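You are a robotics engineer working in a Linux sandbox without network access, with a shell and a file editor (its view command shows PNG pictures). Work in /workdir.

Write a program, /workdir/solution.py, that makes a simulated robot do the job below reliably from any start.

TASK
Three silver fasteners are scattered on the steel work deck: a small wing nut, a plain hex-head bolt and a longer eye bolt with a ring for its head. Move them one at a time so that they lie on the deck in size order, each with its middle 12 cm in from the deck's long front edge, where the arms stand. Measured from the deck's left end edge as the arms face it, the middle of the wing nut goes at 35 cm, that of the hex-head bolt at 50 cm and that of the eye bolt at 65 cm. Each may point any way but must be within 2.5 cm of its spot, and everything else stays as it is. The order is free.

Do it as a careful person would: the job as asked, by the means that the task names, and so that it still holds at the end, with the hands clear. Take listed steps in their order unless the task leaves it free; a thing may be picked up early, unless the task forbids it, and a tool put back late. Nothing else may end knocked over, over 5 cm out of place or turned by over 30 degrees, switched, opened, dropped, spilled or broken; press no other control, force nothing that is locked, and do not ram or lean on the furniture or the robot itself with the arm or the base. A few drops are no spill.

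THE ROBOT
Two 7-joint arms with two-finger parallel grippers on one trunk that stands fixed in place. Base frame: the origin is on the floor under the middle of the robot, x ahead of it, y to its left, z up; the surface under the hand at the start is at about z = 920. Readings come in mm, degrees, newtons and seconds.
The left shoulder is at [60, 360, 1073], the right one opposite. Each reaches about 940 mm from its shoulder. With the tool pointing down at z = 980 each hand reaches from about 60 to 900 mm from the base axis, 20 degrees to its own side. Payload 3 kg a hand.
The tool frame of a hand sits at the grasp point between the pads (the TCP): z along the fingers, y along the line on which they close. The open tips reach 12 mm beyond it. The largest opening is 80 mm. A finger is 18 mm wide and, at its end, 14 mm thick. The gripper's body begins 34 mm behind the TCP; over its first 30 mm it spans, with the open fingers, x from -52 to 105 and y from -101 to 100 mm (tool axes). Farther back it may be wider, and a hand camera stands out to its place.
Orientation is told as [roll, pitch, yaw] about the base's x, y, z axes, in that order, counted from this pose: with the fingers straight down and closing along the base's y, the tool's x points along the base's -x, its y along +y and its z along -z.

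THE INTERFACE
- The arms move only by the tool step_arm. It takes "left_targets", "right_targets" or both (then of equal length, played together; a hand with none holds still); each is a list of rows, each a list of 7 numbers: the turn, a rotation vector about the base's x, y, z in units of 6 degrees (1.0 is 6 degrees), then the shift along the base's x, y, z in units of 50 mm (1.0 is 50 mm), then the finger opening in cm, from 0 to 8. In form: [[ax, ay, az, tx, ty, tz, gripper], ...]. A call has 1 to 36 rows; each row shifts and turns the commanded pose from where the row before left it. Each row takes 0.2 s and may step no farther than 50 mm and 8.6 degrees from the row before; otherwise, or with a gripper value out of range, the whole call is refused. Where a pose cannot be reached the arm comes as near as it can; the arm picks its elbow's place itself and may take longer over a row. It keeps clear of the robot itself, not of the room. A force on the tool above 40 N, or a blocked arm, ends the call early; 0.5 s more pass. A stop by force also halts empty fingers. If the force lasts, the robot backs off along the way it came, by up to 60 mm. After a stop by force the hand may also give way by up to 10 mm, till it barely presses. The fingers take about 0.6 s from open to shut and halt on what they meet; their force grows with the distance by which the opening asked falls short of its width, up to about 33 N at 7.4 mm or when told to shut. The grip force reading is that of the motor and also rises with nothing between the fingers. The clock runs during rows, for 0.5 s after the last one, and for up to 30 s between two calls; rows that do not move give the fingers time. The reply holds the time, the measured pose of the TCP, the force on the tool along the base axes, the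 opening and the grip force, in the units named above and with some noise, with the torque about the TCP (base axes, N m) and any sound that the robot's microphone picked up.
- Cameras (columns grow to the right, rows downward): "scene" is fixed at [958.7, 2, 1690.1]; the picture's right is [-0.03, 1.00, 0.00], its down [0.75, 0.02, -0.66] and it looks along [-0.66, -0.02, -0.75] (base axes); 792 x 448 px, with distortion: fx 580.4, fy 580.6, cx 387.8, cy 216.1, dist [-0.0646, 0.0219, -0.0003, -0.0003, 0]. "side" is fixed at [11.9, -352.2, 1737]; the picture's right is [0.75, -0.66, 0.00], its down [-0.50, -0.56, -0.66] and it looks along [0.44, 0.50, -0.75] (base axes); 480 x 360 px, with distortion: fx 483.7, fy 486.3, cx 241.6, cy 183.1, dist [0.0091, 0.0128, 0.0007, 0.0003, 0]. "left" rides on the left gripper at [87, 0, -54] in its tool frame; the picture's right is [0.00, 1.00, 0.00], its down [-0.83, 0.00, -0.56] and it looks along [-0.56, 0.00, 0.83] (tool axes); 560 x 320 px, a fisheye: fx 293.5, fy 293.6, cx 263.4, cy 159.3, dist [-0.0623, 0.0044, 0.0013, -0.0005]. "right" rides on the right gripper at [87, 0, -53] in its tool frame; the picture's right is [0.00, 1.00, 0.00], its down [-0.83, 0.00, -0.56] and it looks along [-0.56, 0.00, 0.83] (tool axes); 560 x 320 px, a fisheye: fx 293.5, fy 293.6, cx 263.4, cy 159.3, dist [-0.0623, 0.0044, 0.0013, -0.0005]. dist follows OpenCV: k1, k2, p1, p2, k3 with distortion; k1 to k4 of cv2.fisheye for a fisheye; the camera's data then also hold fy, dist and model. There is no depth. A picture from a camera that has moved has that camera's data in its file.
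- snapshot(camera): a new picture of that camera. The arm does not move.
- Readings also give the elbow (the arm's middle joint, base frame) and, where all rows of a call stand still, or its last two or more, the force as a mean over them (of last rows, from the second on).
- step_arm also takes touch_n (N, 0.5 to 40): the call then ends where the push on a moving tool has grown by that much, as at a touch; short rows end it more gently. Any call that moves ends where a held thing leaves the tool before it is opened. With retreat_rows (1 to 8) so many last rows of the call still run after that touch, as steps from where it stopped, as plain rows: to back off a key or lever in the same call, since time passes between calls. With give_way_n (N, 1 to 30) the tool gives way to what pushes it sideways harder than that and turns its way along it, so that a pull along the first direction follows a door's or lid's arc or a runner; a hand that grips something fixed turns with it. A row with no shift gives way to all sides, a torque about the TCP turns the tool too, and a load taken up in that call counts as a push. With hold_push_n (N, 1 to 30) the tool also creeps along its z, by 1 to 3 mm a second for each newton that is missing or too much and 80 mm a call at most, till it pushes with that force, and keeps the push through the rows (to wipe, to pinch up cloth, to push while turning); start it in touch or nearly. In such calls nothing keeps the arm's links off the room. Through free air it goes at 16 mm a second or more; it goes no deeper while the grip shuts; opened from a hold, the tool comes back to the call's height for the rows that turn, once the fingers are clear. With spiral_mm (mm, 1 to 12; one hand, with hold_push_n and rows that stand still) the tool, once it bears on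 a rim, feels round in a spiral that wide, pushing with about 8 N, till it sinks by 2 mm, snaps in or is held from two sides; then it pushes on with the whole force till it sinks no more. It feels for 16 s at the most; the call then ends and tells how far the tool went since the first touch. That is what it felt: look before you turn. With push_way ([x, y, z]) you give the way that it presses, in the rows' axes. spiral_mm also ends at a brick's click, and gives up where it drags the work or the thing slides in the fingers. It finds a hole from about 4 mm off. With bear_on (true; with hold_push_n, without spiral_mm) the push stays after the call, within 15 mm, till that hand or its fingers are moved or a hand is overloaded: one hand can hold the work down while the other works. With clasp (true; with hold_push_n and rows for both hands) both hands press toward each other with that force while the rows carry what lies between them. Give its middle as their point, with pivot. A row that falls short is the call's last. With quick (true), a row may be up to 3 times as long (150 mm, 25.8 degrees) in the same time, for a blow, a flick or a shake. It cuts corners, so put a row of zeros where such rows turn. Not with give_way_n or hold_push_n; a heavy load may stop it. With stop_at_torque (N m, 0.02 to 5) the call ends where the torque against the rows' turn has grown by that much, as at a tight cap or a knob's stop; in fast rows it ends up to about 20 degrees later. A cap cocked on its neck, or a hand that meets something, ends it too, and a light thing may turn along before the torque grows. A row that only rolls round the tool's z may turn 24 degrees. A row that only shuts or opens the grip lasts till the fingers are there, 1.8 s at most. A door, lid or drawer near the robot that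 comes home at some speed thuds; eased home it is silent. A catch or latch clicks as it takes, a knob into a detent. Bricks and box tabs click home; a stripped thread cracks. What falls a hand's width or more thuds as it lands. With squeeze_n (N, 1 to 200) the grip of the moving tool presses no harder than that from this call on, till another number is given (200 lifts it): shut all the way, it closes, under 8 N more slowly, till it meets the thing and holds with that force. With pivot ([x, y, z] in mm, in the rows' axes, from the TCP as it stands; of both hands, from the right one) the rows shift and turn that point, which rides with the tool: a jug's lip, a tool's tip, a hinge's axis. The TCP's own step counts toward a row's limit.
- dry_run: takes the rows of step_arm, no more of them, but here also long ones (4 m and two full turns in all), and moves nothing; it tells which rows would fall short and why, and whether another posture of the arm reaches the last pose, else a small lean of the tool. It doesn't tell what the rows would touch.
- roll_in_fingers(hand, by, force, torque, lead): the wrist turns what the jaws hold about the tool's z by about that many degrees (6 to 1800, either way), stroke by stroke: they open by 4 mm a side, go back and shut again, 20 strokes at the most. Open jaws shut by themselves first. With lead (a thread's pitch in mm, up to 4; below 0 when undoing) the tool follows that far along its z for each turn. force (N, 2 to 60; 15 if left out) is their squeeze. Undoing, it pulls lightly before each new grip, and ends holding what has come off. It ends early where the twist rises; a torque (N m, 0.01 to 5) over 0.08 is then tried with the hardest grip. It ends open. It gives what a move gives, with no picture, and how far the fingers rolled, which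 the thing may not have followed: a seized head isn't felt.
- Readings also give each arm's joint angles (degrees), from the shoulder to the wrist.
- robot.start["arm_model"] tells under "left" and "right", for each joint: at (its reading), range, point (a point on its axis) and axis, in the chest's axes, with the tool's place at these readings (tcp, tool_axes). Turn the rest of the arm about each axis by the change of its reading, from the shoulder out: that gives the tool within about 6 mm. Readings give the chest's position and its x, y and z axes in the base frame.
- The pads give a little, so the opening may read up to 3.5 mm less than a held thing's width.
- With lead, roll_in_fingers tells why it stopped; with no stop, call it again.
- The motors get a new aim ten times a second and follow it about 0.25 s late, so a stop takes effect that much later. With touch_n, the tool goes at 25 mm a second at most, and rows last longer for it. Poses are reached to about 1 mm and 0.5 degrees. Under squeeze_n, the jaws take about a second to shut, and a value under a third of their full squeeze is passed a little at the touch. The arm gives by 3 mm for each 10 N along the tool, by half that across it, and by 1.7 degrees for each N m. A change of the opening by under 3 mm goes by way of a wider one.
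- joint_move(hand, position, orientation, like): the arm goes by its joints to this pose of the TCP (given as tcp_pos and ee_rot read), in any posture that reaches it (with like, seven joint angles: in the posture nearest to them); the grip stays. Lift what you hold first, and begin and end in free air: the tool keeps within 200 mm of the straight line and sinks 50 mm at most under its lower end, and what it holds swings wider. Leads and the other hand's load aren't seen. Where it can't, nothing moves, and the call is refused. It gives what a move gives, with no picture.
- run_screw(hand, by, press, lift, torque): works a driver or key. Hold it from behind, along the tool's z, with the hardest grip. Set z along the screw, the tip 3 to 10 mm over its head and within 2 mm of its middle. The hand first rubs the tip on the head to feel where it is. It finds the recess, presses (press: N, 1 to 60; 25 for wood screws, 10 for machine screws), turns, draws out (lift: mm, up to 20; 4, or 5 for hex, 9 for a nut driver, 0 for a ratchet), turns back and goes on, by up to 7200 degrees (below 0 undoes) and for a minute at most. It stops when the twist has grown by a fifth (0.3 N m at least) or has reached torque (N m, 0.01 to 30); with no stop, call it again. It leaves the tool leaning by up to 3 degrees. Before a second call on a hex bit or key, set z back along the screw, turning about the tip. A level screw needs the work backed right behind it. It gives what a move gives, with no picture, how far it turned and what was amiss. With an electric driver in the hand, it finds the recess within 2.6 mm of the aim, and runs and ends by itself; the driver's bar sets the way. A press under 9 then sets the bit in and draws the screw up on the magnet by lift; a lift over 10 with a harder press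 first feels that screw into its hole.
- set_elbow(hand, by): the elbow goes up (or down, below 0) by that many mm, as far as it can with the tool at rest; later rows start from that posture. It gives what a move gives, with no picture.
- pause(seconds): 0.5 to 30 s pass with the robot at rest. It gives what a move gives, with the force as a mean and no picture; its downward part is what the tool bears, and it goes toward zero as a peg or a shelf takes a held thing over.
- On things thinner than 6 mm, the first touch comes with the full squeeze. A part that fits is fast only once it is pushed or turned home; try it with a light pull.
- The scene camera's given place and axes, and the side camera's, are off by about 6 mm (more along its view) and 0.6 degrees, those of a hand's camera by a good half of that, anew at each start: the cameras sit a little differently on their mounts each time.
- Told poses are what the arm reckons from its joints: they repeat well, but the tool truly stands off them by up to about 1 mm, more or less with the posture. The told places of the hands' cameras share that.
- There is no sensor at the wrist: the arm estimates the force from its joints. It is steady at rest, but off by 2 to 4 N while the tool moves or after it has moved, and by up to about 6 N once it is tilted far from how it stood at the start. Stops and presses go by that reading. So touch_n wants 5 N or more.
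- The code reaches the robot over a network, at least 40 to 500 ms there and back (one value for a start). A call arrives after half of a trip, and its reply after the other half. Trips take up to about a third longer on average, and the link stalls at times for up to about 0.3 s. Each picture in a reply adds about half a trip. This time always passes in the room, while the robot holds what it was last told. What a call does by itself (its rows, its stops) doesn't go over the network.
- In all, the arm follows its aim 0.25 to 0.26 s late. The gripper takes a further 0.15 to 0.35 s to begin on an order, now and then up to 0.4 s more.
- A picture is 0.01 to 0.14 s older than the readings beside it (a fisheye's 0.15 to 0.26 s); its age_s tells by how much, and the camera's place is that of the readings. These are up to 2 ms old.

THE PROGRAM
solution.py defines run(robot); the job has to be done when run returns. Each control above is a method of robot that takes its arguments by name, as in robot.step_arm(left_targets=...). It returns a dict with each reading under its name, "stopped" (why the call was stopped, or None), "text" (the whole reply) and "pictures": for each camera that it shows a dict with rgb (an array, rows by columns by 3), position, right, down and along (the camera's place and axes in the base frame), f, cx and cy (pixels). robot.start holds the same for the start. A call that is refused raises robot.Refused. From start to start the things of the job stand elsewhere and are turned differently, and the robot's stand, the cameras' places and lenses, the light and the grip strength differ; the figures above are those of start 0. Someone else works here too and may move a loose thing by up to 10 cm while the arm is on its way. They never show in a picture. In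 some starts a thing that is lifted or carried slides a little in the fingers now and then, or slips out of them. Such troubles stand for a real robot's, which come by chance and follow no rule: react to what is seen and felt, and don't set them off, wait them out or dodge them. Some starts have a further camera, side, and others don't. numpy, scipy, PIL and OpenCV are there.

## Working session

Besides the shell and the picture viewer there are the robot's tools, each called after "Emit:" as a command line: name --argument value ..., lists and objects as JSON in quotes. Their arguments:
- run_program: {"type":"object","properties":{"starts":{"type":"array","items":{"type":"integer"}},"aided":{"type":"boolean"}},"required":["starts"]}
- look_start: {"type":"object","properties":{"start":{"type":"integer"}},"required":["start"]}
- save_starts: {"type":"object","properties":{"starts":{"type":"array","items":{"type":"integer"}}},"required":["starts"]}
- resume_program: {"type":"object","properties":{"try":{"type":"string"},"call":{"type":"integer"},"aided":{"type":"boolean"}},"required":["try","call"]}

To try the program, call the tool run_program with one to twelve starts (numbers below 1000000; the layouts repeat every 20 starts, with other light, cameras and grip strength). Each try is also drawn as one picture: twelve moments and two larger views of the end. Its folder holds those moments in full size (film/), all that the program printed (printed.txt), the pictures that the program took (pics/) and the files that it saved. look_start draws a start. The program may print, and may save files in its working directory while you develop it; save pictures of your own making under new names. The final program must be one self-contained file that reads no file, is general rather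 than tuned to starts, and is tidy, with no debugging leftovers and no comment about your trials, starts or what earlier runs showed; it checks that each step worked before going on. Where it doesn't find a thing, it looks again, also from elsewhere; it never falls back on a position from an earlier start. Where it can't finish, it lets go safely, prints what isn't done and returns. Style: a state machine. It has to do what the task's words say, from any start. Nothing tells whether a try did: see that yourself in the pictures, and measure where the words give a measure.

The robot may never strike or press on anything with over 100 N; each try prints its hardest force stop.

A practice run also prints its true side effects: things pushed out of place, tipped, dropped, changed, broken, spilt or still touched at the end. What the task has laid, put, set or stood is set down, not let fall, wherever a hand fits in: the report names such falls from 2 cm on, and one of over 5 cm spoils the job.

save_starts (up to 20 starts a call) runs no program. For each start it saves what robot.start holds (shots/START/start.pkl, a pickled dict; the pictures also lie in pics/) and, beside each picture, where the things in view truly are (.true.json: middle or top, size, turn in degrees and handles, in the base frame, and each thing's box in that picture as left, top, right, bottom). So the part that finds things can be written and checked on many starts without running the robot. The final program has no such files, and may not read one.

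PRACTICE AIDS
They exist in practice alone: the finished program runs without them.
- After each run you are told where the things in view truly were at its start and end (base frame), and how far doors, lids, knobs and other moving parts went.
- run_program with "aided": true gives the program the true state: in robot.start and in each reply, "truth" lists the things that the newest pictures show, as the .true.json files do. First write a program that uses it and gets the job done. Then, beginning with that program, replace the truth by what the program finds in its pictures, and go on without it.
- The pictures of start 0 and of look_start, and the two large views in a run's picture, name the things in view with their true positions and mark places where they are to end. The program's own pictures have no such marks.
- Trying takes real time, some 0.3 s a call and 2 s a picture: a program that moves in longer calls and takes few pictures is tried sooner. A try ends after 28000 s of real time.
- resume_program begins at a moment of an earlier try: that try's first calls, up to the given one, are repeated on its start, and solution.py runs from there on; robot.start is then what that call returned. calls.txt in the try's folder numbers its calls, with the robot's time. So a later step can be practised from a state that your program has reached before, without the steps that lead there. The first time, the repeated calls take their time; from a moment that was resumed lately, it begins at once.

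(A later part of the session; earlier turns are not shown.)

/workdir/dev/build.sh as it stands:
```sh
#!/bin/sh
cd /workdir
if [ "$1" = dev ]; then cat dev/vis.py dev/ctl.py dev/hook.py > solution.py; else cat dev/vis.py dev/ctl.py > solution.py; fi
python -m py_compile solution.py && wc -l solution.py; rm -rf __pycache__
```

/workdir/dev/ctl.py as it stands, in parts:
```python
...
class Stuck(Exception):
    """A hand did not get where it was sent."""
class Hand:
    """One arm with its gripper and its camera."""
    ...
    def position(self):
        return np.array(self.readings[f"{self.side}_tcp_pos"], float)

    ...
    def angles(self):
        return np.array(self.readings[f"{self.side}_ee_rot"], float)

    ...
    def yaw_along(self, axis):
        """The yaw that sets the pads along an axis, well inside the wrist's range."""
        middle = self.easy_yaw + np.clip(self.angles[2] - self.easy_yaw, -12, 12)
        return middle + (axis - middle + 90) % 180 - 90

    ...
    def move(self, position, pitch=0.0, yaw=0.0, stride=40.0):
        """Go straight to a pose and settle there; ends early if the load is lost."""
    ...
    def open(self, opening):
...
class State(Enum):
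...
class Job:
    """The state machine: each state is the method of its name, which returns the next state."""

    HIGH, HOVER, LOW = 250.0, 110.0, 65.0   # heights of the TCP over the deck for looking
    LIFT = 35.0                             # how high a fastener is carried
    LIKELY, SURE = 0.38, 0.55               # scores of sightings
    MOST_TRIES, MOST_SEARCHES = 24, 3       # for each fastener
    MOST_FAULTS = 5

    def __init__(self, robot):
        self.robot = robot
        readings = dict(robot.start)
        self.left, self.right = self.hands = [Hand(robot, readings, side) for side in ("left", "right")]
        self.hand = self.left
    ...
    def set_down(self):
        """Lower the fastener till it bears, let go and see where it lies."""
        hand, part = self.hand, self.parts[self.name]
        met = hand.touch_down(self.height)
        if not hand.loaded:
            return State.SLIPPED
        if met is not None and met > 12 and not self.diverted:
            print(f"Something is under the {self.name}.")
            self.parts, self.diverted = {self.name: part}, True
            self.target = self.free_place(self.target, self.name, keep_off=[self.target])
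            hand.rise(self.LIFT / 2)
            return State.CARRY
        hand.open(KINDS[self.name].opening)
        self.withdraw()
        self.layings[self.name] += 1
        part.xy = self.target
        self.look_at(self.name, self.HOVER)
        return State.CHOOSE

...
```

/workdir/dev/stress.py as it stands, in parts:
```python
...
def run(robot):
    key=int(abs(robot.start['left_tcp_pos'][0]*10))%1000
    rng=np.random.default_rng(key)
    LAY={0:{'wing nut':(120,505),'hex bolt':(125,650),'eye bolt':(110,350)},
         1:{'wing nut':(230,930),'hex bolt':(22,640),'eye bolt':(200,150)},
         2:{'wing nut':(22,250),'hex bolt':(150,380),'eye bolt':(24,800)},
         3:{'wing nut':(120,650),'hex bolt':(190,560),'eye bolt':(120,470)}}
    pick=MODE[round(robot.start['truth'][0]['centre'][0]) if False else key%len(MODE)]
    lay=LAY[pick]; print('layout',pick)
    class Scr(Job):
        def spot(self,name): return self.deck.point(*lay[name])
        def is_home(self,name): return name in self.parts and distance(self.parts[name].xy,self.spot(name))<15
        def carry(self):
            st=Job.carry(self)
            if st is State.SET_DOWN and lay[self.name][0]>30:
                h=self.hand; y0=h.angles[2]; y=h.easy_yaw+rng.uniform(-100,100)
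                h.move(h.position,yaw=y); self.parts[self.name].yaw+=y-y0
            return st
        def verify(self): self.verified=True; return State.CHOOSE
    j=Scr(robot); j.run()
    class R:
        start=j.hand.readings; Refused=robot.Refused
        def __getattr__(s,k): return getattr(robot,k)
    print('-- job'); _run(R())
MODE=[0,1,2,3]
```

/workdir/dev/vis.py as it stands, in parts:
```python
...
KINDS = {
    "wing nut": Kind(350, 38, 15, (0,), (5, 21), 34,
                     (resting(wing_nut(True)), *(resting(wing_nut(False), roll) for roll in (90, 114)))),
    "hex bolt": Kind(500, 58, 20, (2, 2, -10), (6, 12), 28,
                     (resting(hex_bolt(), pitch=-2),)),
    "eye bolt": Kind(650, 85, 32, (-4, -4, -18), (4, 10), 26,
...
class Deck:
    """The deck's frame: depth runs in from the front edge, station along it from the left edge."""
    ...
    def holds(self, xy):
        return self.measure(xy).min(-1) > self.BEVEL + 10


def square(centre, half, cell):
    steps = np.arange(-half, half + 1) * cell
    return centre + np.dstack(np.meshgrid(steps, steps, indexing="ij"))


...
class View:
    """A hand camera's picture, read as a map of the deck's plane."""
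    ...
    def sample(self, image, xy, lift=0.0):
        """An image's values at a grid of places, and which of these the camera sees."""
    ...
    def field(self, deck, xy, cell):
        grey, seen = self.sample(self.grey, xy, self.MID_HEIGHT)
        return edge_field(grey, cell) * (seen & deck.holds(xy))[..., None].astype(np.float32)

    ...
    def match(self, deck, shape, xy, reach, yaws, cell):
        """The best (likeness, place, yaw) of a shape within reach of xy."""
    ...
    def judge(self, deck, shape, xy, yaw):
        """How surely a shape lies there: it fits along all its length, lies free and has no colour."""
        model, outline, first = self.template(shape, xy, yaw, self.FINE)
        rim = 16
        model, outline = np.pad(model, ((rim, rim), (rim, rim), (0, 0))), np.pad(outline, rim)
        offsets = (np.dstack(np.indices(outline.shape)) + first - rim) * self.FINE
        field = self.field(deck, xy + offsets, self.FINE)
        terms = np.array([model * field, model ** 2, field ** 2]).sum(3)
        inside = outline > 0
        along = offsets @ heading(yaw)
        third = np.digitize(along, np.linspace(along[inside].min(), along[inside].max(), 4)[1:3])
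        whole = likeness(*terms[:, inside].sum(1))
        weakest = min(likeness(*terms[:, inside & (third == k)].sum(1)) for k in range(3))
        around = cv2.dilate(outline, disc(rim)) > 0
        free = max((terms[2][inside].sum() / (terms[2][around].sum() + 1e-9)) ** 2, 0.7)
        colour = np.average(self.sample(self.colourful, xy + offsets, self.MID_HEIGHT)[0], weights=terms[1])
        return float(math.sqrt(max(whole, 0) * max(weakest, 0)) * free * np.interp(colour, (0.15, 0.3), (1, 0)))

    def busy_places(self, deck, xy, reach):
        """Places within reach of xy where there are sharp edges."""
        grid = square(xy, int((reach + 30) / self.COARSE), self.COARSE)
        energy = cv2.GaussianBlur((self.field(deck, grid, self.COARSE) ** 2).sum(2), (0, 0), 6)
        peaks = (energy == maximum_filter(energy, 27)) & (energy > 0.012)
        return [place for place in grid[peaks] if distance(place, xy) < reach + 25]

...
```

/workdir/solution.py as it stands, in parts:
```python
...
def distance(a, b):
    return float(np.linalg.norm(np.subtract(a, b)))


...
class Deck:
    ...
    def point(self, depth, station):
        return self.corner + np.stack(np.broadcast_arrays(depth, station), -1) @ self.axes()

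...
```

View /workdir/dev/a.png

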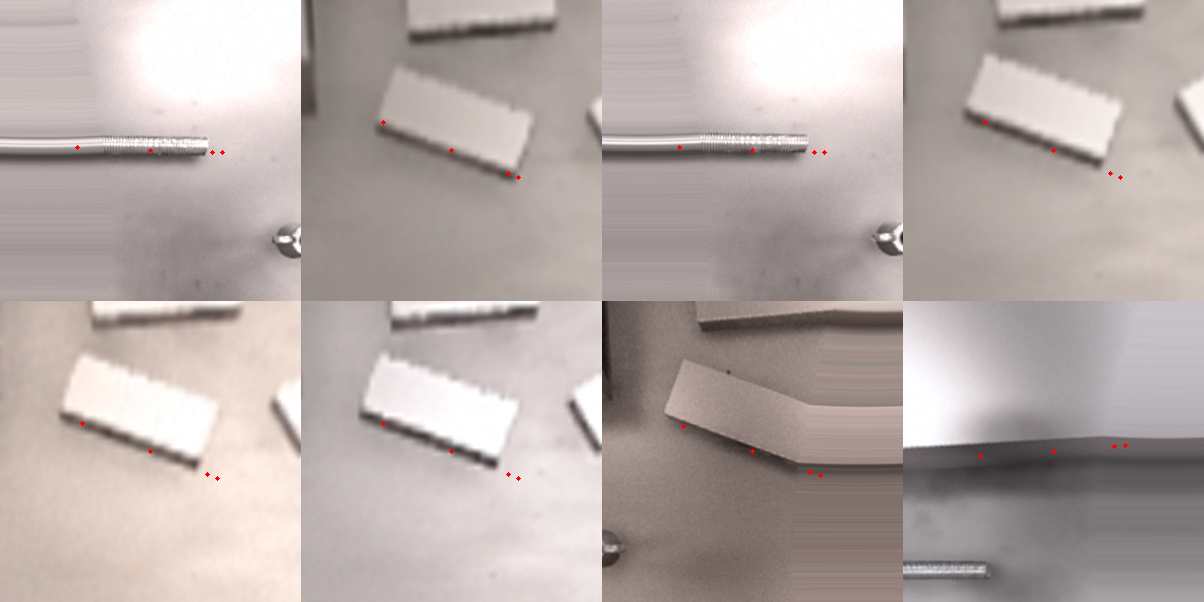

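```bash
cd /workdir && python - <<'E'
s=open('dev/vis.py').read()
i=s.index("        colour = np.average("); j=s.index("    def busy_places")
s=s[:i]+'''        colourful, seen = self.sample(self.colourful, xy + offsets, self.MID_HEIGHT)
        grey = np.interp(np.average(colourful, weights=terms[1]), (0.15, 0.3), (1, 0))
        return float(math.sqrt(max(whole, 0) * max(weakest, 0) * seen[around].mean()) * free * grey)

'''+s[j:]
s=s.replace("it fits along all its length, lies free and has no colour.","it fits all along, lies free and in full view and has no colour.")
open('dev/vis.py','w').write(s)
s=open('dev/ctl.py').read()
s=s.replace("LIKELY, SURE = 0.38, 0.55 ","LIKELY, SURE = 0.38, 0.58 ")
open('dev/ctl.py','w').write(s)
s=open('dev/stress.py').read()
s=s.replace("MODE[round(robot.start['truth'][0]['centre'][0]) if False else key%len(MODE)]","MODE[key%len(MODE)]")
open('dev/stress.py','w').write(s)
import pickle
print([(k,int(abs(pickle.load(open(f'shots/{k}/start.pkl','rb'))['left_tcp_pos'][0]*10))%1000%4) for k in range(20)])
E
python dev/evfp.py | cut -c1-190; dev/build.sh dev; cat dev/stress.py >> solution.py
```

```text
[(0, 3), (1, 1), (2, 0), (3, 0), (4, 3), (5, 1), (6, 2), (7, 1), (8, 2), (9, 2), (10, 1), (11, 0), (12, 1), (13, 1), (14, 2), (15, 0), (16, 0), (17, 3), (18, 2), (19, 1)]
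('eye bolt', 'close') 40 med 0.79 maxerr 5 yaw 2 [('0.59', '003_start1/', 12), ('0.60', '003_start4/', 13), ('0.61', '003_start1/', 16)]
('eye bolt', 'survey') 11 med 0.79 maxerr 7 yaw 2 [('0.75', '004_start13', 15), ('0.75', '004_start15', 7), ('0.77', '004_start10', 8)]
('hex bolt', 'close') 70 med 0.74 maxerr 6 yaw 5 [('0.40', '004_start13', 18), ('0.49', '004_start13', 16), ('0.54', '004_start13', 17)]
('hex bolt', 'survey') 15 med 0.72 maxerr 6 yaw 4 [('0.52', '004_start11', 15), ('0.53', '004_start13', 15), ('0.61', '004_start11', 8)]
('wing nut', 'close') 55 med 0.71 maxerr 5 yaw 3 [('0.59', '003_start4/', 10), ('0.62', '003_start8/', 23), ('0.62', '003_start2/', 23)]
('wing nut', 'survey') 8 med 0.71 maxerr 5 yaw 2 [('0.58', '004_start14', 7), ('0.61', '004_start15', 7), ('0.69', '004_start11', 7)]
('wing nut side', 'close') 18 med 0.54 maxerr 6 yaw 5 [('0.44', '004_start13', 24), ('0.47', '004_start15', 24), ('0.50', '004_start15', 23)]
('wing nut side', 'survey') 6 med 0.60 maxerr 6 yaw 2 [('0.38', '004_start14', 21), ('0.48', '004_start10', 21), ('0.48', '004_start17', 21)]
FALSE ('eye bolt', 'close') [(0.36, (46, 517), '004_start13', 18), (0.35, (47, 516), '004_start13', 17), (0.32, (334, 436), '004_start19', 25)]
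FALSE ('eye bolt', 'survey') [(0.14, (271, 932), '004_start14', 21), (0.12, (151, 757), '004_start11', 9), (0.12, (280, 924), '004_start15', 21)]
FALSE ('hex bolt', 'close') [(0.5, (105, 663), '003_start2/', 28), (0.47, (104, 664), '003_start2/', 24), (0.44, (336, 765), '004_start10', 10)]
FALSE ('hex bolt', 'survey') [(0.44, (275, 748), '004_start14', 21), (0.41, (271, 753), '004_start14', 7), (0.37, (272, 753), '004_start11', 7)]
FALSE ('wing nut', 'close') [(0.33, (104, 664), '003_start2/', 27), (0.32, (136, 296), '003_start6/', 10), (0.31, (104, 665), '003_start2/', 23)]
FALSE ('wing nut', 'survey') [(0.14, (277, 815), '004_start14', 7), (0.07, (210, 428), '004_start11', 8), (0.05, (282, 773), '004_start15', 9)]
855 solution.py
```

Emit:
run_program --starts '[2,11,7,13,6,8,0,4]' --aided true

```text
start 2: the program ran to its end; ended at 381 s after 210 calls; force stops 0; side effects: none; picture: runs/007_start2/film.png
truly, at the start (base frame, mm): wing nut middle [440.0, -129.0, 930.0], turned -90.0 degrees; steel deck top [720.0, -150.0, 920.0], turned -90.0 degrees; bolt middle [523.0, 297.0, 929.0], turned -90.0 degrees; eye bolt middle [412.0, 137.0, 924.0], turned -90.0 degrees; aluminium offcut middle [665.0, -150.0, 923.0], turned -110.0 degrees; aluminium offcut middle [715.0, -160.0, 923.0], turned -85.0 degrees; aluminium test panel middle [740.0, 40.0, 931.0], turned -87.0 degrees; aluminium offcut middle [675.0, -235.0, 923.0], turned -60.0 degrees; wire brush middle [690.0, 350.0, 940.0], turned -82.0 degrees; gas nozzle middle [791.0, -212.0, 932.0], turned -132.0 degrees; pliers middle [672.0, -372.0, 928.0], turned -85.0 degrees; scouring pad middle [810.0, 340.0, 925.0], turned -78.0 degrees; aluminium test panel middle [950.0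, 60.0, 931.0], turned -94.0 degrees; torch trigger middle [813.0, -369.0, 935.0], slid to -0.0 (shut 0.0, open 5.0); sponge middle [880.0, 460.0, 936.0]
truly, at the end (base frame, mm): wing nut middle [493.0, 245.0, 930.0], turned 6.0 degrees; steel deck top [720.0, -150.0, 920.0], turned -90.0 degrees; bolt middle [490.0, 95.0, 926.0], turned -17.0 degrees; eye bolt middle [487.0, -54.0, 924.0], turned -6.0 degrees; pliers middle [672.0, -372.0, 928.0], turned -85.0 degrees; wire brush middle [690.0, 350.0, 940.0], turned -82.0 degrees
truly, parts that move: torch trigger slides from 0 (shut) to 5 (open) mm: -0 at the start, -0 to -0 on the way, -0 at the end
layout 0
The hex bolt slipped out of the fingers.
Done: the wing nut lies 121 mm from the front edge and 505 mm from the left edge.
Done: the hex bolt lies 128 mm from the front edge and 651 mm from the left edge.
Done: the eye bolt lies 106 mm from the front edge and 354 mm from the left edge.
-- job
The hex bolt slipped out of the fingers.
Done: the wing nut lies 122 mm from the front edge and 351 mm from the left edge.
Done: the hex bolt lies 122 mm from the front edge and 501 mm from the left edge.
Done: the eye bolt lies 121 mm from the front edge and 646 mm from the left edge.

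start 11: the program ran to its end; ended at 372 s after 209 calls; force stops 0; side effects: none; picture: runs/007_start11/film.png
truly, at the start (base frame, mm): wing nut middle [568.0, -237.0, 930.0], turned -90.0 degrees; steel deck top [770.0, -200.0, 920.0], turned -90.0 degrees; bolt middle [611.0, 94.0, 929.0], turned -90.0 degrees; eye bolt middle [660.0, -68.0, 924.0], turned -90.0 degrees; aluminium offcut middle [725.0, -285.0, 923.0], turned -60.0 degrees; aluminium offcut middle [715.0, -200.0, 923.0], turned -110.0 degrees; pliers middle [722.0, -422.0, 928.0], turned -85.0 degrees; aluminium offcut middle [765.0, -210.0, 923.0], turned -85.0 degrees; gas nozzle middle [841.0, -261.0, 932.0], turned -132.0 degrees; wire brush middle [740.0, 300.0, 940.0], turned -82.0 degrees; torch trigger middle [863.0, -419.0, 935.0], slid to -0.0 (shut 0.0, open 5.0); welding torch middle [854.0, -396.0, 933.0], turned -132.0 degrees; aluminium test panel middle [790.0, -10.0, 931.0], turned -87.0 degrees
truly, at the end (base frame, mm): wing nut middle [537.0, 201.0, 930.0], turned -116.0 degrees; steel deck top [770.0, -200.0, 920.0], turned -90.0 degrees; bolt middle [538.0, 51.0, 929.0], turned -143.0 degrees; eye bolt middle [537.0, -97.0, 924.0], turned -82.0 degrees; pliers middle [722.0, -422.0, 928.0], turned -85.0 degrees
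truly, parts that move: torch trigger slides from 0 (shut) to 5 (open) mm: -0 at the start, -0 to -0 on the way, -0 at the end
layout 0
The eye bolt slipped out of the fingers.
The eye bolt slipped out of the fingers.
Done: the wing nut lies 119 mm from the front edge and 504 mm from the left edge.
Done: the hex bolt lies 124 mm from the front edge and 651 mm from the left edge.
Done: the eye bolt lies 111 mm from the front edge and 350 mm from the left edge.
-- job
Done: the wing nut lies 122 mm from the front edge and 350 mm from the left edge.
Done: the hex bolt lies 122 mm from the front edge and 500 mm from the left edge.
Done: the eye bolt lies 120 mm from the front edge and 649 mm from the left edge.

start 7: the program ran to its end; ended at 334 s after 164 calls; force stops 0; side effects: none; picture: runs/007_start7/film.png
truly, at the start (base frame, mm): wing nut middle [557.0, -22.0, 930.0], turned -90.0 degrees; steel deck top [720.0, -150.0, 920.0], turned -90.0 degrees; bolt middle [551.0, 198.0, 929.0], turned -90.0 degrees; eye bolt middle [618.0, 106.0, 924.0], turned -90.0 degrees; aluminium offcut middle [665.0, -150.0, 923.0], turned -110.0 degrees; aluminium offcut middle [675.0, -235.0, 923.0], turned -60.0 degrees; aluminium offcut middle [715.0, -160.0, 923.0], turned -85.0 degrees; gas nozzle middle [791.0, -212.0, 932.0], turned -132.0 degrees; pliers middle [672.0, -372.0, 928.0], turned -85.0 degrees; aluminium test panel middle [740.0, 40.0, 931.0], turned -87.0 degrees; torch trigger middle [813.0, -369.0, 935.0], slid to -0.0 (shut 0.0, open 5.0); wire brush middle [690.0, 350.0, 940.0], turned -82.0 degrees; welding torch middle [804.0, -347.0, 933.0], turned -132.0 degrees; nozzle reamer middle [964.0, -184.0, 929.0], turned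 -86.0 degrees; scouring pad middle [810.0, 340.0, 925.0], turned -78.0 degrees; aluminium test panel middle [950.0, 60.0, 931.0], turned -94.0 degrees
truly, at the end (base frame, mm): wing nut middle [485.0, 255.0, 930.0], turned -43.0 degrees; steel deck top [720.0, -150.0, 920.0], turned -90.0 degrees; bolt middle [486.0, 104.0, 929.0], turned -91.0 degrees; eye bolt middle [489.0, -46.0, 924.0], turned -142.0 degrees; pliers middle [672.0, -372.0, 928.0], turned -85.0 degrees; wire brush middle [690.0, 350.0, 940.0], turned -82.0 degrees
truly, parts that move: torch trigger slides from 0 (shut) to 5 (open) mm: -0 at the start, -0 to -0 on the way, -0 at the end
layout 1
Done: the wing nut lies 228 mm from the front edge and 931 mm from the left edge.
Done: the hex bolt lies 21 mm from the front edge and 639 mm from the left edge.
Done: the eye bolt lies 202 mm from the front edge and 151 mm from the left edge.
-- job
Done: the wing nut lies 118 mm from the front edge and 348 mm from the left edge.
Done: the hex bolt lies 119 mm from the front edge and 499 mm from the left edge.
Done: the eye bolt lies 119 mm from the front edge and 648 mm from the left edge.

start 13: the program ran to its end; ended at 363 s after 198 calls; force stops 0; side effects: none; picture: runs/007_start13/film.png
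truly, at the start (base frame, mm): wing nut middle [475.0, -171.0, 930.0], turned -90.0 degrees; steel deck top [720.0, -150.0, 920.0], turned -90.0 degrees; bolt middle [395.0, 150.0, 929.0], turned -90.0 degrees; eye bolt middle [404.0, 27.0, 924.0], turned -90.0 degrees; wire brush middle [690.0, 350.0, 940.0], turned -82.0 degrees; aluminium offcut middle [665.0, -150.0, 923.0], turned -110.0 degrees; aluminium offcut middle [675.0, -235.0, 923.0], turned -60.0 degrees; aluminium offcut middle [715.0, -160.0, 923.0], turned -85.0 degrees; gas nozzle middle [791.0, -212.0, 932.0], turned -132.0 degrees; pliers middle [672.0, -372.0, 928.0], turned -85.0 degrees; torch trigger middle [813.0, -369.0, 935.0], slid to -0.0 (shut 0.0, open 5.0); scouring pad middle [810.0, 340.0, 925.0], turned -78.0 degrees; aluminium test panel middle [740.0, 40.0, 931.0], turned -87.0 degrees; welding torch middle [804.0, -347.0, 933.0], turned -132.0 degrees; nozzle reamer middle [964.0, -184.0, 929.0], turned -86.0 degrees; sponge middle [880.0, 460.0, 936.0]
truly, at the end (base frame, mm): wing nut middle [484.0, 247.0, 930.0], turned -28.0 degrees; steel deck top [720.0, -150.0, 920.0], turned -90.0 degrees; bolt middle [487.0, 92.0, 929.0], turned -91.0 degrees; eye bolt middle [482.0, -53.0, 924.0], turned -6.0 degrees; pliers middle [672.0, -372.0, 928.0], turned -85.0 degrees; wire brush middle [690.0, 350.0, 940.0], turned -82.0 degrees
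truly, parts that move: torch trigger slides from 0 (shut) to 5 (open) mm: -0 at the start, -0 to -0 on the way, -0 at the end
layout 1
Done: the wing nut lies 231 mm from the front edge and 925 mm from the left edge.
Done: the hex bolt lies 21 mm from the front edge and 641 mm from the left edge.
Done: the eye bolt lies 196 mm from the front edge and 158 mm from the left edge.
-- job
Done: the wing nut lies 112 mm from the front edge and 350 mm from the left edge.
Done: the hex bolt lies 119 mm from the front edge and 501 mm from the left edge.
Done: the eye bolt lies 119 mm from the front edge and 655 mm from the left edge.

start 6: the program ran to its end; ended at 339 s after 162 calls; force stops 0; side effects: none; picture: runs/007_start6/film.png
truly, at the start (base frame, mm): wing nut middle [530.0, -138.0, 930.0], turned -90.0 degrees; steel deck top [720.0, -250.0, 920.0], turned -90.0 degrees; bolt middle [501.0, 221.0, 929.0], turned -90.0 degrees; eye bolt middle [539.0, 15.0, 924.0], turned -90.0 degrees; aluminium offcut middle [665.0, -250.0, 923.0], turned -110.0 degrees; aluminium offcut middle [715.0, -260.0, 923.0], turned -85.0 degrees; aluminium offcut middle [675.0, -335.0, 923.0], turned -60.0 degrees; aluminium test panel middle [740.0, -60.0, 931.0], turned -87.0 degrees; gas nozzle middle [791.0, -312.0, 932.0], turned -132.0 degrees; wire brush middle [690.0, 250.0, 940.0], turned -82.0 degrees; pliers middle [672.0, -472.0, 928.0], turned -85.0 degrees; torch trigger middle [813.0, -469.0, 935.0], slid to -0.0 (shut 0.0, open 5.0); scouring pad middle [810.0, 240.0, 925.0], turned -78.0 degrees; welding torch middle [804.0, -447.0, 933.0], turned -132.0 degrees; nozzle reamer middle [964.0, -284.0, 929.0], turned -86.0 degrees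; aluminium test panel middle [950.0, -40.0, 931.0], turned -94.0 degrees
truly, at the end (base frame, mm): wing nut middle [488.0, 143.0, 930.0], turned -91.0 degrees; steel deck top [720.0, -250.0, 920.0], turned -90.0 degrees; bolt middle [489.0, -5.0, 929.0], turned -43.0 degrees; eye bolt middle [486.0, -150.0, 924.0], turned -90.0 degrees; pliers middle [672.0, -472.0, 928.0], turned -85.0 degrees; aluminium offcut middle [675.0, -335.0, 923.0], turned -60.0 degrees
truly, parts that move: torch trigger slides from 0 (shut) to 5 (open) mm: -0 at the start, -0 to -0 on the way, -0 at the end
layout 2
Done: the wing nut lies 18 mm from the front edge and 251 mm from the left edge.
Done: the hex bolt lies 150 mm from the front edge and 383 mm from the left edge.
Done: the eye bolt lies 28 mm from the front edge and 800 mm from the left edge.
-- job
Done: the wing nut lies 116 mm from the front edge and 351 mm from the left edge.
Done: the hex bolt lies 121 mm from the front edge and 504 mm from the left edge.
Done: the eye bolt lies 124 mm from the front edge and 648 mm from the left edge.

start 8: the program ran to its end; ended at 464 s after 220 calls; force stops 0; side effects: none; picture: runs/007_start8/film.png
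truly, at the start (base frame, mm): wing nut middle [527.0, -313.0, 930.0], turned -90.0 degrees; steel deck top [770.0, -200.0, 920.0], turned -90.0 degrees; bolt middle [657.0, 84.0, 929.0], turned -90.0 degrees; eye bolt middle [640.0, -46.0, 924.0], turned -90.0 degrees; wire brush middle [740.0, 300.0, 940.0], turned -82.0 degrees; aluminium offcut middle [715.0, -200.0, 923.0], turned -110.0 degrees; scouring pad middle [860.0, 290.0, 925.0], turned -78.0 degrees; aluminium offcut middle [725.0, -285.0, 923.0], turned -60.0 degrees; aluminium offcut middle [765.0, -210.0, 923.0], turned -85.0 degrees; pliers middle [722.0, -422.0, 928.0], turned -85.0 degrees; aluminium test panel middle [790.0, -10.0, 931.0], turned -87.0 degrees; sponge middle [930.0, 410.0, 936.0]; gas nozzle middle [841.0, -262.0, 932.0], turned -132.0 degrees; spray bottle trigger middle [1038.0, 185.0, 1145.0], turned to -0.0 degrees (shut 0.0, open 20.0); spray bottle middle [1050.0, 220.0, 1055.0], turned 70.0 degrees
truly, at the end (base frame, mm): wing nut middle [540.0, 204.0, 930.0], turned -88.0 degrees; steel deck top [770.0, -200.0, 920.0], turned -90.0 degrees; bolt middle [538.0, 53.0, 929.0], turned -20.0 degrees; eye bolt middle [539.0, -98.0, 924.0], turned -90.0 degrees; pliers middle [722.0, -422.0, 928.0], turned -85.0 degrees
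truly, parts that move: spray bottle trigger turns from 0 (shut) to 20 (open) degrees: -0 at the start, -0 to -0 on the way, -0 at the end; torch trigger slides from 0 (shut) to 5 (open) mm: -0 at the start, -0 to -0 on the way, -0 at the end
layout 2
Done: the wing nut lies 22 mm from the front edge and 250 mm from the left edge.
Done: the hex bolt lies 150 mm from the front edge and 378 mm from the left edge.
Done: the eye bolt lies 23 mm from the front edge and 800 mm from the left edge.
-- job
Done: the wing nut lies 122 mm from the front edge and 350 mm from the left edge.
Done: the hex bolt lies 120 mm from the front edge and 499 mm from the left edge.
Done: the eye bolt lies 119 mm from the front edge and 649 mm from the left edge.

start 0: the program ran to its end; ended at 453 s after 226 calls; force stops 0; side effects: none; picture: runs/007_start0/film.png
truly, at the start (base frame, mm): wing nut middle [433.0, -123.0, 930.0], turned -90.0 degrees; steel deck top [720.0, -200.0, 920.0], turned -90.0 degrees; bolt middle [395.0, 62.0, 929.0], turned -90.0 degrees; eye bolt middle [587.0, -21.0, 924.0], turned -90.0 degrees; wire brush middle [690.0, 300.0, 940.0], turned -82.0 degrees; aluminium offcut middle [675.0, -285.0, 923.0], turned -60.0 degrees; aluminium offcut middle [665.0, -200.0, 923.0], turned -110.0 degrees; aluminium offcut middle [715.0, -210.0, 923.0], turned -85.0 degrees; pliers middle [672.0, -422.0, 928.0], turned -85.0 degrees; gas nozzle middle [791.0, -261.0, 932.0], turned -132.0 degrees; torch trigger middle [813.0, -419.0, 935.0], slid to -0.0 (shut 0.0, open 5.0); scouring pad middle [810.0, 290.0, 925.0], turned -78.0 degrees; welding torch middle [804.0, -396.0, 933.0], turned -132.0 degrees; aluminium test panel middle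 [740.0, -10.0, 931.0], turned -87.0 degrees; sponge middle [880.0, 410.0, 936.0]; nozzle reamer middle [964.0, -234.0, 929.0], turned -86.0 degrees
truly, at the end (base frame, mm): wing nut middle [489.0, 199.0, 930.0], turned -94.0 degrees; steel deck top [720.0, -200.0, 920.0], turned -90.0 degrees; bolt middle [488.0, 51.0, 929.0], turned -103.0 degrees; eye bolt middle [488.0, -97.0, 924.0], turned -100.0 degrees; pliers middle [672.0, -422.0, 928.0], turned -85.0 degrees; aluminium offcut middle [675.0, -285.0, 923.0], turned -60.0 degrees
truly, parts that move: torch trigger slides from 0 (shut) to 5 (open) mm: -0 at the start, -0 to -0 on the way, -0 at the end; spray bottle trigger turns from 0 (shut) to 20 (open) degrees: -0 at the start, -0 to -0 on the way, -0 at the end
layout 3
The eye bolt slipped out of the fingers.
The eye bolt slipped out of the fingers.
The hex bolt slipped out of the fingers.
Done: the wing nut lies 121 mm from the front edge and 649 mm from the left edge.
Done: the hex bolt lies 190 mm from the front edge and 559 mm from the left edge.
Done: the eye bolt lies 120 mm from the front edge and 473 mm from the left edge.
-- job
The eye bolt slipped out of the fingers.
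The eye bolt slipped out of the fingers.
Done: the wing nut lies 120 mm from the front edge and 350 mm from the left edge.
Done: the hex bolt lies 121 mm from the front edge and 498 mm from the left edge.
Done: the eye bolt lies 120 mm from the front edge and 648 mm from the left edge.

start 4: the program ran to its end; ended at 359 s after 176 calls; force stops 0; side effects: none; picture: runs/007_start4/film.png
truly, at the start (base frame, mm): wing nut middle [551.0, -29.0, 930.0], turned -90.0 degrees; steel deck top [770.0, -250.0, 920.0], turned -90.0 degrees; bolt middle [678.0, 221.0, 929.0], turned -90.0 degrees; eye bolt middle [670.0, -5.0, 924.0], turned -90.0 degrees; wire brush middle [740.0, 250.0, 940.0], turned -82.0 degrees; aluminium offcut middle [715.0, -250.0, 923.0], turned -110.0 degrees; aluminium test panel middle [790.0, -60.0, 931.0], turned -87.0 degrees; aluminium offcut middle [765.0, -260.0, 923.0], turned -85.0 degrees; aluminium offcut middle [725.0, -335.0, 923.0], turned -60.0 degrees; scouring pad middle [860.0, 240.0, 925.0], turned -78.0 degrees; gas nozzle middle [841.0, -311.0, 932.0], turned -132.0 degrees; pliers middle [722.0, -472.0, 928.0], turned -85.0 degrees
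truly, at the end (base frame, mm): wing nut middle [539.0, 155.0, 930.0], turned -57.0 degrees; steel deck top [770.0, -250.0, 920.0], turned -90.0 degrees; bolt middle [542.0, 1.0, 929.0], turned -35.0 degrees; eye bolt middle [539.0, -149.0, 924.0], turned -54.0 degrees; pliers middle [722.0, -472.0, 928.0], turned -85.0 degrees
truly, parts that move: torch trigger slides from 0 (shut) to 5 (open) mm: -0 at the start, -0 to -0 on the way, -0 at the end
layout 3
Done: the wing nut lies 121 mm from the front edge and 651 mm from the left edge.
Done: the hex bolt lies 193 mm from the front edge and 559 mm from the left edge.
Done: the eye bolt lies 119 mm from the front edge and 472 mm from the left edge.
-- job
Done: the wing nut lies 121 mm from the front edge and 349 mm from the left edge.
Done: the hex bolt lies 125 mm from the front edge and 502 mm from the left edge.
Done: the eye bolt lies 121 mm from the front edge and 650 mm from the left edge.
```

```bash
cd /workdir; python dev/stats.py 'runs/007_*' | cut -c1-210; grep -E "^==|pic" runs/007_start8/trace.txt | cut -c1-135 | sed -n 1,75p
```

```text
007_start0 3 surveys 5 aims 5 grasps 3 sets 2 slips 0 rec | deck  (corner= ([369.9245976 , 550.71207731]), yaw= (-0.20000000000000
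007_start11 1 surveys 4 aims 4 grasps 4 sets 0 slips 0 rec | deck  (corner= ([416., 549.]), yaw= (-2.220446049250313e-16)) 920.1
007_start13 1 surveys 4 aims 4 grasps 4 sets 0 slips 0 rec | deck  (corner= ([366.5 , 596.25]), yaw= (-2.220446049250313e-16)) 919.
007_start2 2 surveys 5 aims 5 grasps 4 sets 1 slips 0 rec | deck  (corner= ([370.52095225, 596.90271313]), yaw= (-0.60000000000000
007_start4 1 surveys 3 aims 3 grasps 3 sets 0 slips 0 rec | deck  (corner= ([422.52405229, 503.31251498]), yaw= (-0.40000000000000
007_start6 1 surveys 3 aims 3 grasps 3 sets 0 slips 0 rec | deck  (corner= ([370.73866179, 498.42392314]), yaw= (-0.40000000000000
007_start7 1 surveys 3 aims 3 grasps 3 sets 0 slips 0 rec | deck  (corner= ([366.5 , 602.25]), yaw= (-2.220446049250313e-16)) 920.
007_start8 1 surveys 3 aims 3 grasps 3 sets 0 slips 0 rec | deck  (corner= ([419.75, 552. ]), yaw= (-2.220446049250313e-16)) 919.5
TRUE wing nut 36 med 0.69 [(0.45, '007_start6', 16), (0.47, '007_start2', 11), (0.49, '007_start2', 23), (0.51, '007_start6', 17), (0.57, '007_start2', 13)]
TRUE eye bolt 43 med 0.81 [(0.5, '007_start6', 11), (0.59, '007_start8', 38), (0.61, '007_start0', 12), (0.63, '007_start4', 14), (0.65, '007_start0', 15)]
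TRUE hex bolt 35 med 0.77 [(0.6, '007_start13', 14), (0.64, '007_start7', 14), (0.66, '007_start4', 17), (0.69, '007_start0', 18), (0.69, '007_start13', 13)]
width wing nut [11.8, 11.9, 12.0]
width eye bolt [6.2, 6.3, 6.5, 6.6]
width hex bolt [8.5, 8.6, 8.8]
touch 931.1 933.0
[('007_start2', 'carry', 'stopped in row 8 (left hand): the held thing left the tool; the commanded pose i')]
== find_front None left t 195.4
== find_corner None left t 208.8
== survey None left t 214.6
   pic 6 [('hex bolt', [569.0, 174.0], 164, 0.72)]
   pic 7 [('hex bolt', [569.0, 175.0], 162, 0.7)]
   pic 8 [('eye bolt', [445.0, -246.0], 88, 0.86), ('hex bolt', [694.0, -205.0], 248, 0.31)]
   pic 9 [('eye bolt', [448.0, -247.0], 88, 0.87)]
   pic 10 [('wing nut', [440.0, 304.0], 92, 0.49)]
   pic 11 []
   pic 12 [('hex bolt', [747.0, 204.0], 282, 0.3), ('hex bolt', [730.0, 406.0], 98, 0.27)]
   pic 13 [('wing nut', [440.0, 305.0], 92, 0.51), ('wing nut', [552.0, 178.0], 356, 0.44)]
   pic 14 [('hex bolt', [568.0, 175.0], 164, 0.7)]
   pic 15 [('hex bolt', [744.0, 108.0], 184, 0.33), ('hex bolt', [722.0, 70.0], 274, 0.31), ('hex bolt', [788.0, 114.0], -2, 0.28)]
   pic 16 []
   pic 17 [('hex bolt', [568.0, 176.0], 162, 0.79)]
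   pic 18 [('hex bolt', [720.0, 89.0], 98, 0.36), ('hex bolt', [730.0, -66.0], 272, 0.3), ('hex bolt', [799.0, 78.0], 272, 0.29), ('hex
   pic 19 [('eye bolt', [444.0, -246.0], 88, 0.79)]
   pic 20 [('hex bolt', [691.0, -196.0], 250, 0.26)]
   pic 21 [('hex bolt', [702.0, -188.0], 68, 0.41), ('hex bolt', [750.0, -206.0], 270, 0.37), ('hex bolt', [726.0, -113.0], 274, 0.36),
   pic 22 [('eye bolt', [445.0, -248.0], 90, 0.81)]
   pic 23 []
   pic 24 [('hex bolt', [751.0, -210.0], 276, 0.44), ('hex bolt', [704.0, -196.0], 254, 0.4), ('hex bolt', [718.0, -285.0], 116, 0.38),
   pic 25 [('eye bolt', [447.0, -248.0], 90, 0.81)]
   pic 26 []
   pic 27 [('hex bolt', [715.0, -292.0], 300, 0.44), ('hex bolt', [754.0, -212.0], 458, 0.38), ('hex bolt', [732.0, -484.0], 278, 0.34)
   pic 28 []
   pic 29 []
   pic 30 [('hex bolt', [732.0, -487.0], 286, 0.3), ('hex bolt', [770.0, -603.0], 296, 0.27)]
== choose None right t 324.2
== feel_deck None right t 324.2
== choose None left t 347.6
== aim hex bolt left t 347.6
   pic 31 [('hex bolt', [569.0, 175.0], 162, 0.76)]
   pic 32 [('hex bolt', [569.0, 175.0], 162, 0.72)]
== grasp hex bolt left t 352.4
== carry hex bolt left t 364.0
== set_down hex bolt left t 366.2
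   pic 33 [('hex bolt', [540.0, 54.0], 160, 0.72)]
== choose hex bolt left t 376.4
== aim wing nut left t 376.4
   pic 34 [('wing nut', [440.0, 302.0], 450, 0.61)]
   pic 35 [('wing nut', [440.0, 302.0], 272, 0.63)]
== grasp wing nut left t 382.7
== carry wing nut left t 394.1
== set_down wing nut left t 396.3
   pic 36 [('wing nut', [540.0, 202.0], 452, 0.7)]
== choose wing nut left t 406.1
== aim eye bolt right t 410.3
   pic 37 [('eye bolt', [443.0, -248.0], 90, 0.75)]
   pic 38 [('eye bolt', [443.0, -249.0], 90, 0.59)]
== grasp eye bolt right t 415.9
== carry eye bolt right t 427.3
== set_down eye bolt right t 429.9
   pic 39 [('eye bolt', [538.0, -97.0], 90, 0.84)]
== choose eye bolt right t 440.2
== verify eye bolt right t 440.2
   pic 40 [('wing nut', [541.0, 202.0], 92, 0.71)]
   pic 41 [('hex bolt', [540.0, 53.0], 160, 0.76)]
   pic 42 [('eye bolt', [538.0, -97.0], 90, 0.84)]
== choose eye bolt right t 459.6
== finish eye bolt right t 459.6
```

```bash
cd /workdir && cat > dev/d8.py <<'E'
import sys,pickle; sys.path.insert(0,'dev')
from vis import *
out=[]
for r,k,c in (('8',6,(442,302)),('8',10,(442,302)),('8',34,(442,302)),('6',6,(390,247))):
    e=pickle.load(open(f'runs/007_start{r}/pics.pkl','rb'))[k]; V=View(e['pic'],e['height']); D=Deck(*e['deck']); c=np.array(c,float)
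    g=square(c,150,0.4)[::-1,::-1]
    im=np.dstack([V.sample(e['pic']['rgb'][...,i].copy(),g,6)[0] for i in (2,1,0)]).copy()
    m=V.sample(V.grey,g,6)[1]&D.holds(g); im[~m,2]=255
    out.append(im)
    grid=square(c,40,V.COARSE); en=cv2.GaussianBlur((V.field(D,grid,V.COARSE)**2).sum(2),(0,0),6)
    sh=KINDS['wing nut'].shapes[0]; s,p,y=V.match(D,sh,c,15,range(0,360,10),V.COARSE); s2,p,y=V.match(D,sh,p,12,y+np.arange(-8,9,2),V.FINE)
    print(r,k,'energy %.4f'%en[30:50,30:50].max(),'coarse %.2f fine %.2f judge %.2f'%(s,s2,V.judge(D,sh,p,y)),np.round(p),y)
cv2.imwrite('dev/a.png',np.hstack(out))
E
python dev/d8.py
```

```text
8 6 energy 0.1801 coarse 0.50 fine 0.55 judge 0.00 [440. 304.] 6.0
8 10 energy 0.2041 coarse 0.55 fine 0.63 judge 0.51 [440. 304.] 92.0
8 34 energy 0.2294 coarse 0.56 fine 0.69 judge 0.61 [440. 302.] 90.0
6 6 energy 0.2019 coarse 0.47 fine 0.66 judge 0.52 [387. 240.] 90.0
```

View /workdir/dev/a.png

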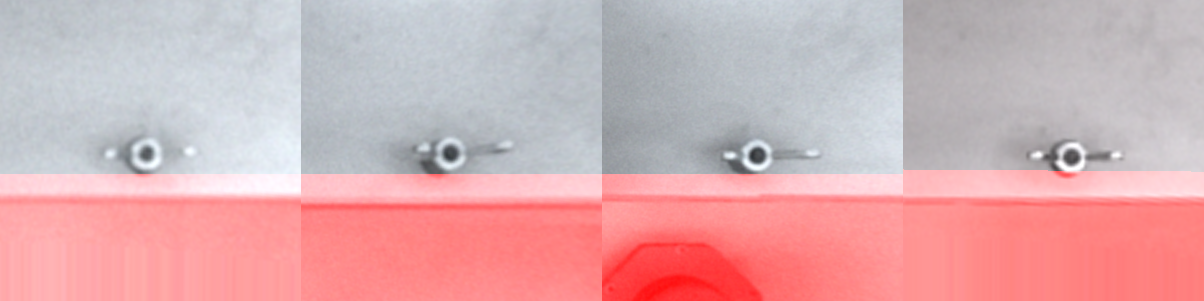

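```bash
cd /workdir && sed -i 's/met is not None and met > 12 and/met is not None and met > 5 and/' dev/ctl.py && cat > dev/stress2.py <<'E'

# ======== staged test 2
_run=run
def run(robot):
    key=int(abs(robot.start['left_tcp_pos'][0]*10))%1000%4
    LAY={0:{'wing nut':(20,250,25),'hex bolt':(22,420,-25),'eye bolt':(26,780,22)},
         1:{'wing nut':(20,800,-25),'hex bolt':(22,620,25),'eye bolt':(26,280,-22)},
         2:{'wing nut':(190,800,0),'hex bolt':(120,350,0),'eye bolt':(200,620,0)},
         3:None}
    lay=LAY[key]; print('case',key); start=robot.start
    if lay:
        class Scr(Job):
            def spot(self,name): return self.deck.point(*lay[name][:2])
            def is_home(self,name): return name in self.parts and self.layings[name]>0 and distance(self.parts[name].xy,self.spot(name))<15
            def carry(self):
                h=self.hand; y0=h.angles[2]; y=h.yaw_along(90+lay[self.name][2])
                h.move(h.position,yaw=y); self.parts[self.name].yaw+=y-y0
                return Job.carry(self) if h.loaded else State.SLIPPED
            def verify(self): self.verified=True; return State.CHOOSE
        j=Scr(robot); j.run(); start=j.hand.readings
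    class R:
        Refused=robot.Refused
        def __getattr__(s,k): return getattr(robot,k)
    R.start=start
    if key==2:
        b=Job.blockers
        Job.blockers=lambda self,name: b(self,name) if self.layings else []
    if key==3:
        mv=Hand.move; n=Counter()
        def m2(self,position,*a,**k):
            n['all']+=1; n['loaded']+=self.loaded
            if n['all']==3: self.robot.step_arm(left_targets=[[0,0,0,9,0,0,8]])
            if self.loaded and n['loaded']==1: position=np.array([position[0],position[1],position[2]]); mv(self,(position+self.position)/2,*a,**k); raise Stuck('injected')
            if n['all']==30: position=np.array([1000.,self.shoulder[1]*-.5,1200.])
            return mv(self,position,*a,**k)
        Hand.move=m2
    print('-- job'); _run(R())
E
dev/build.sh dev; cat dev/stress2.py >> solution.py
```

```text
855 solution.py
```

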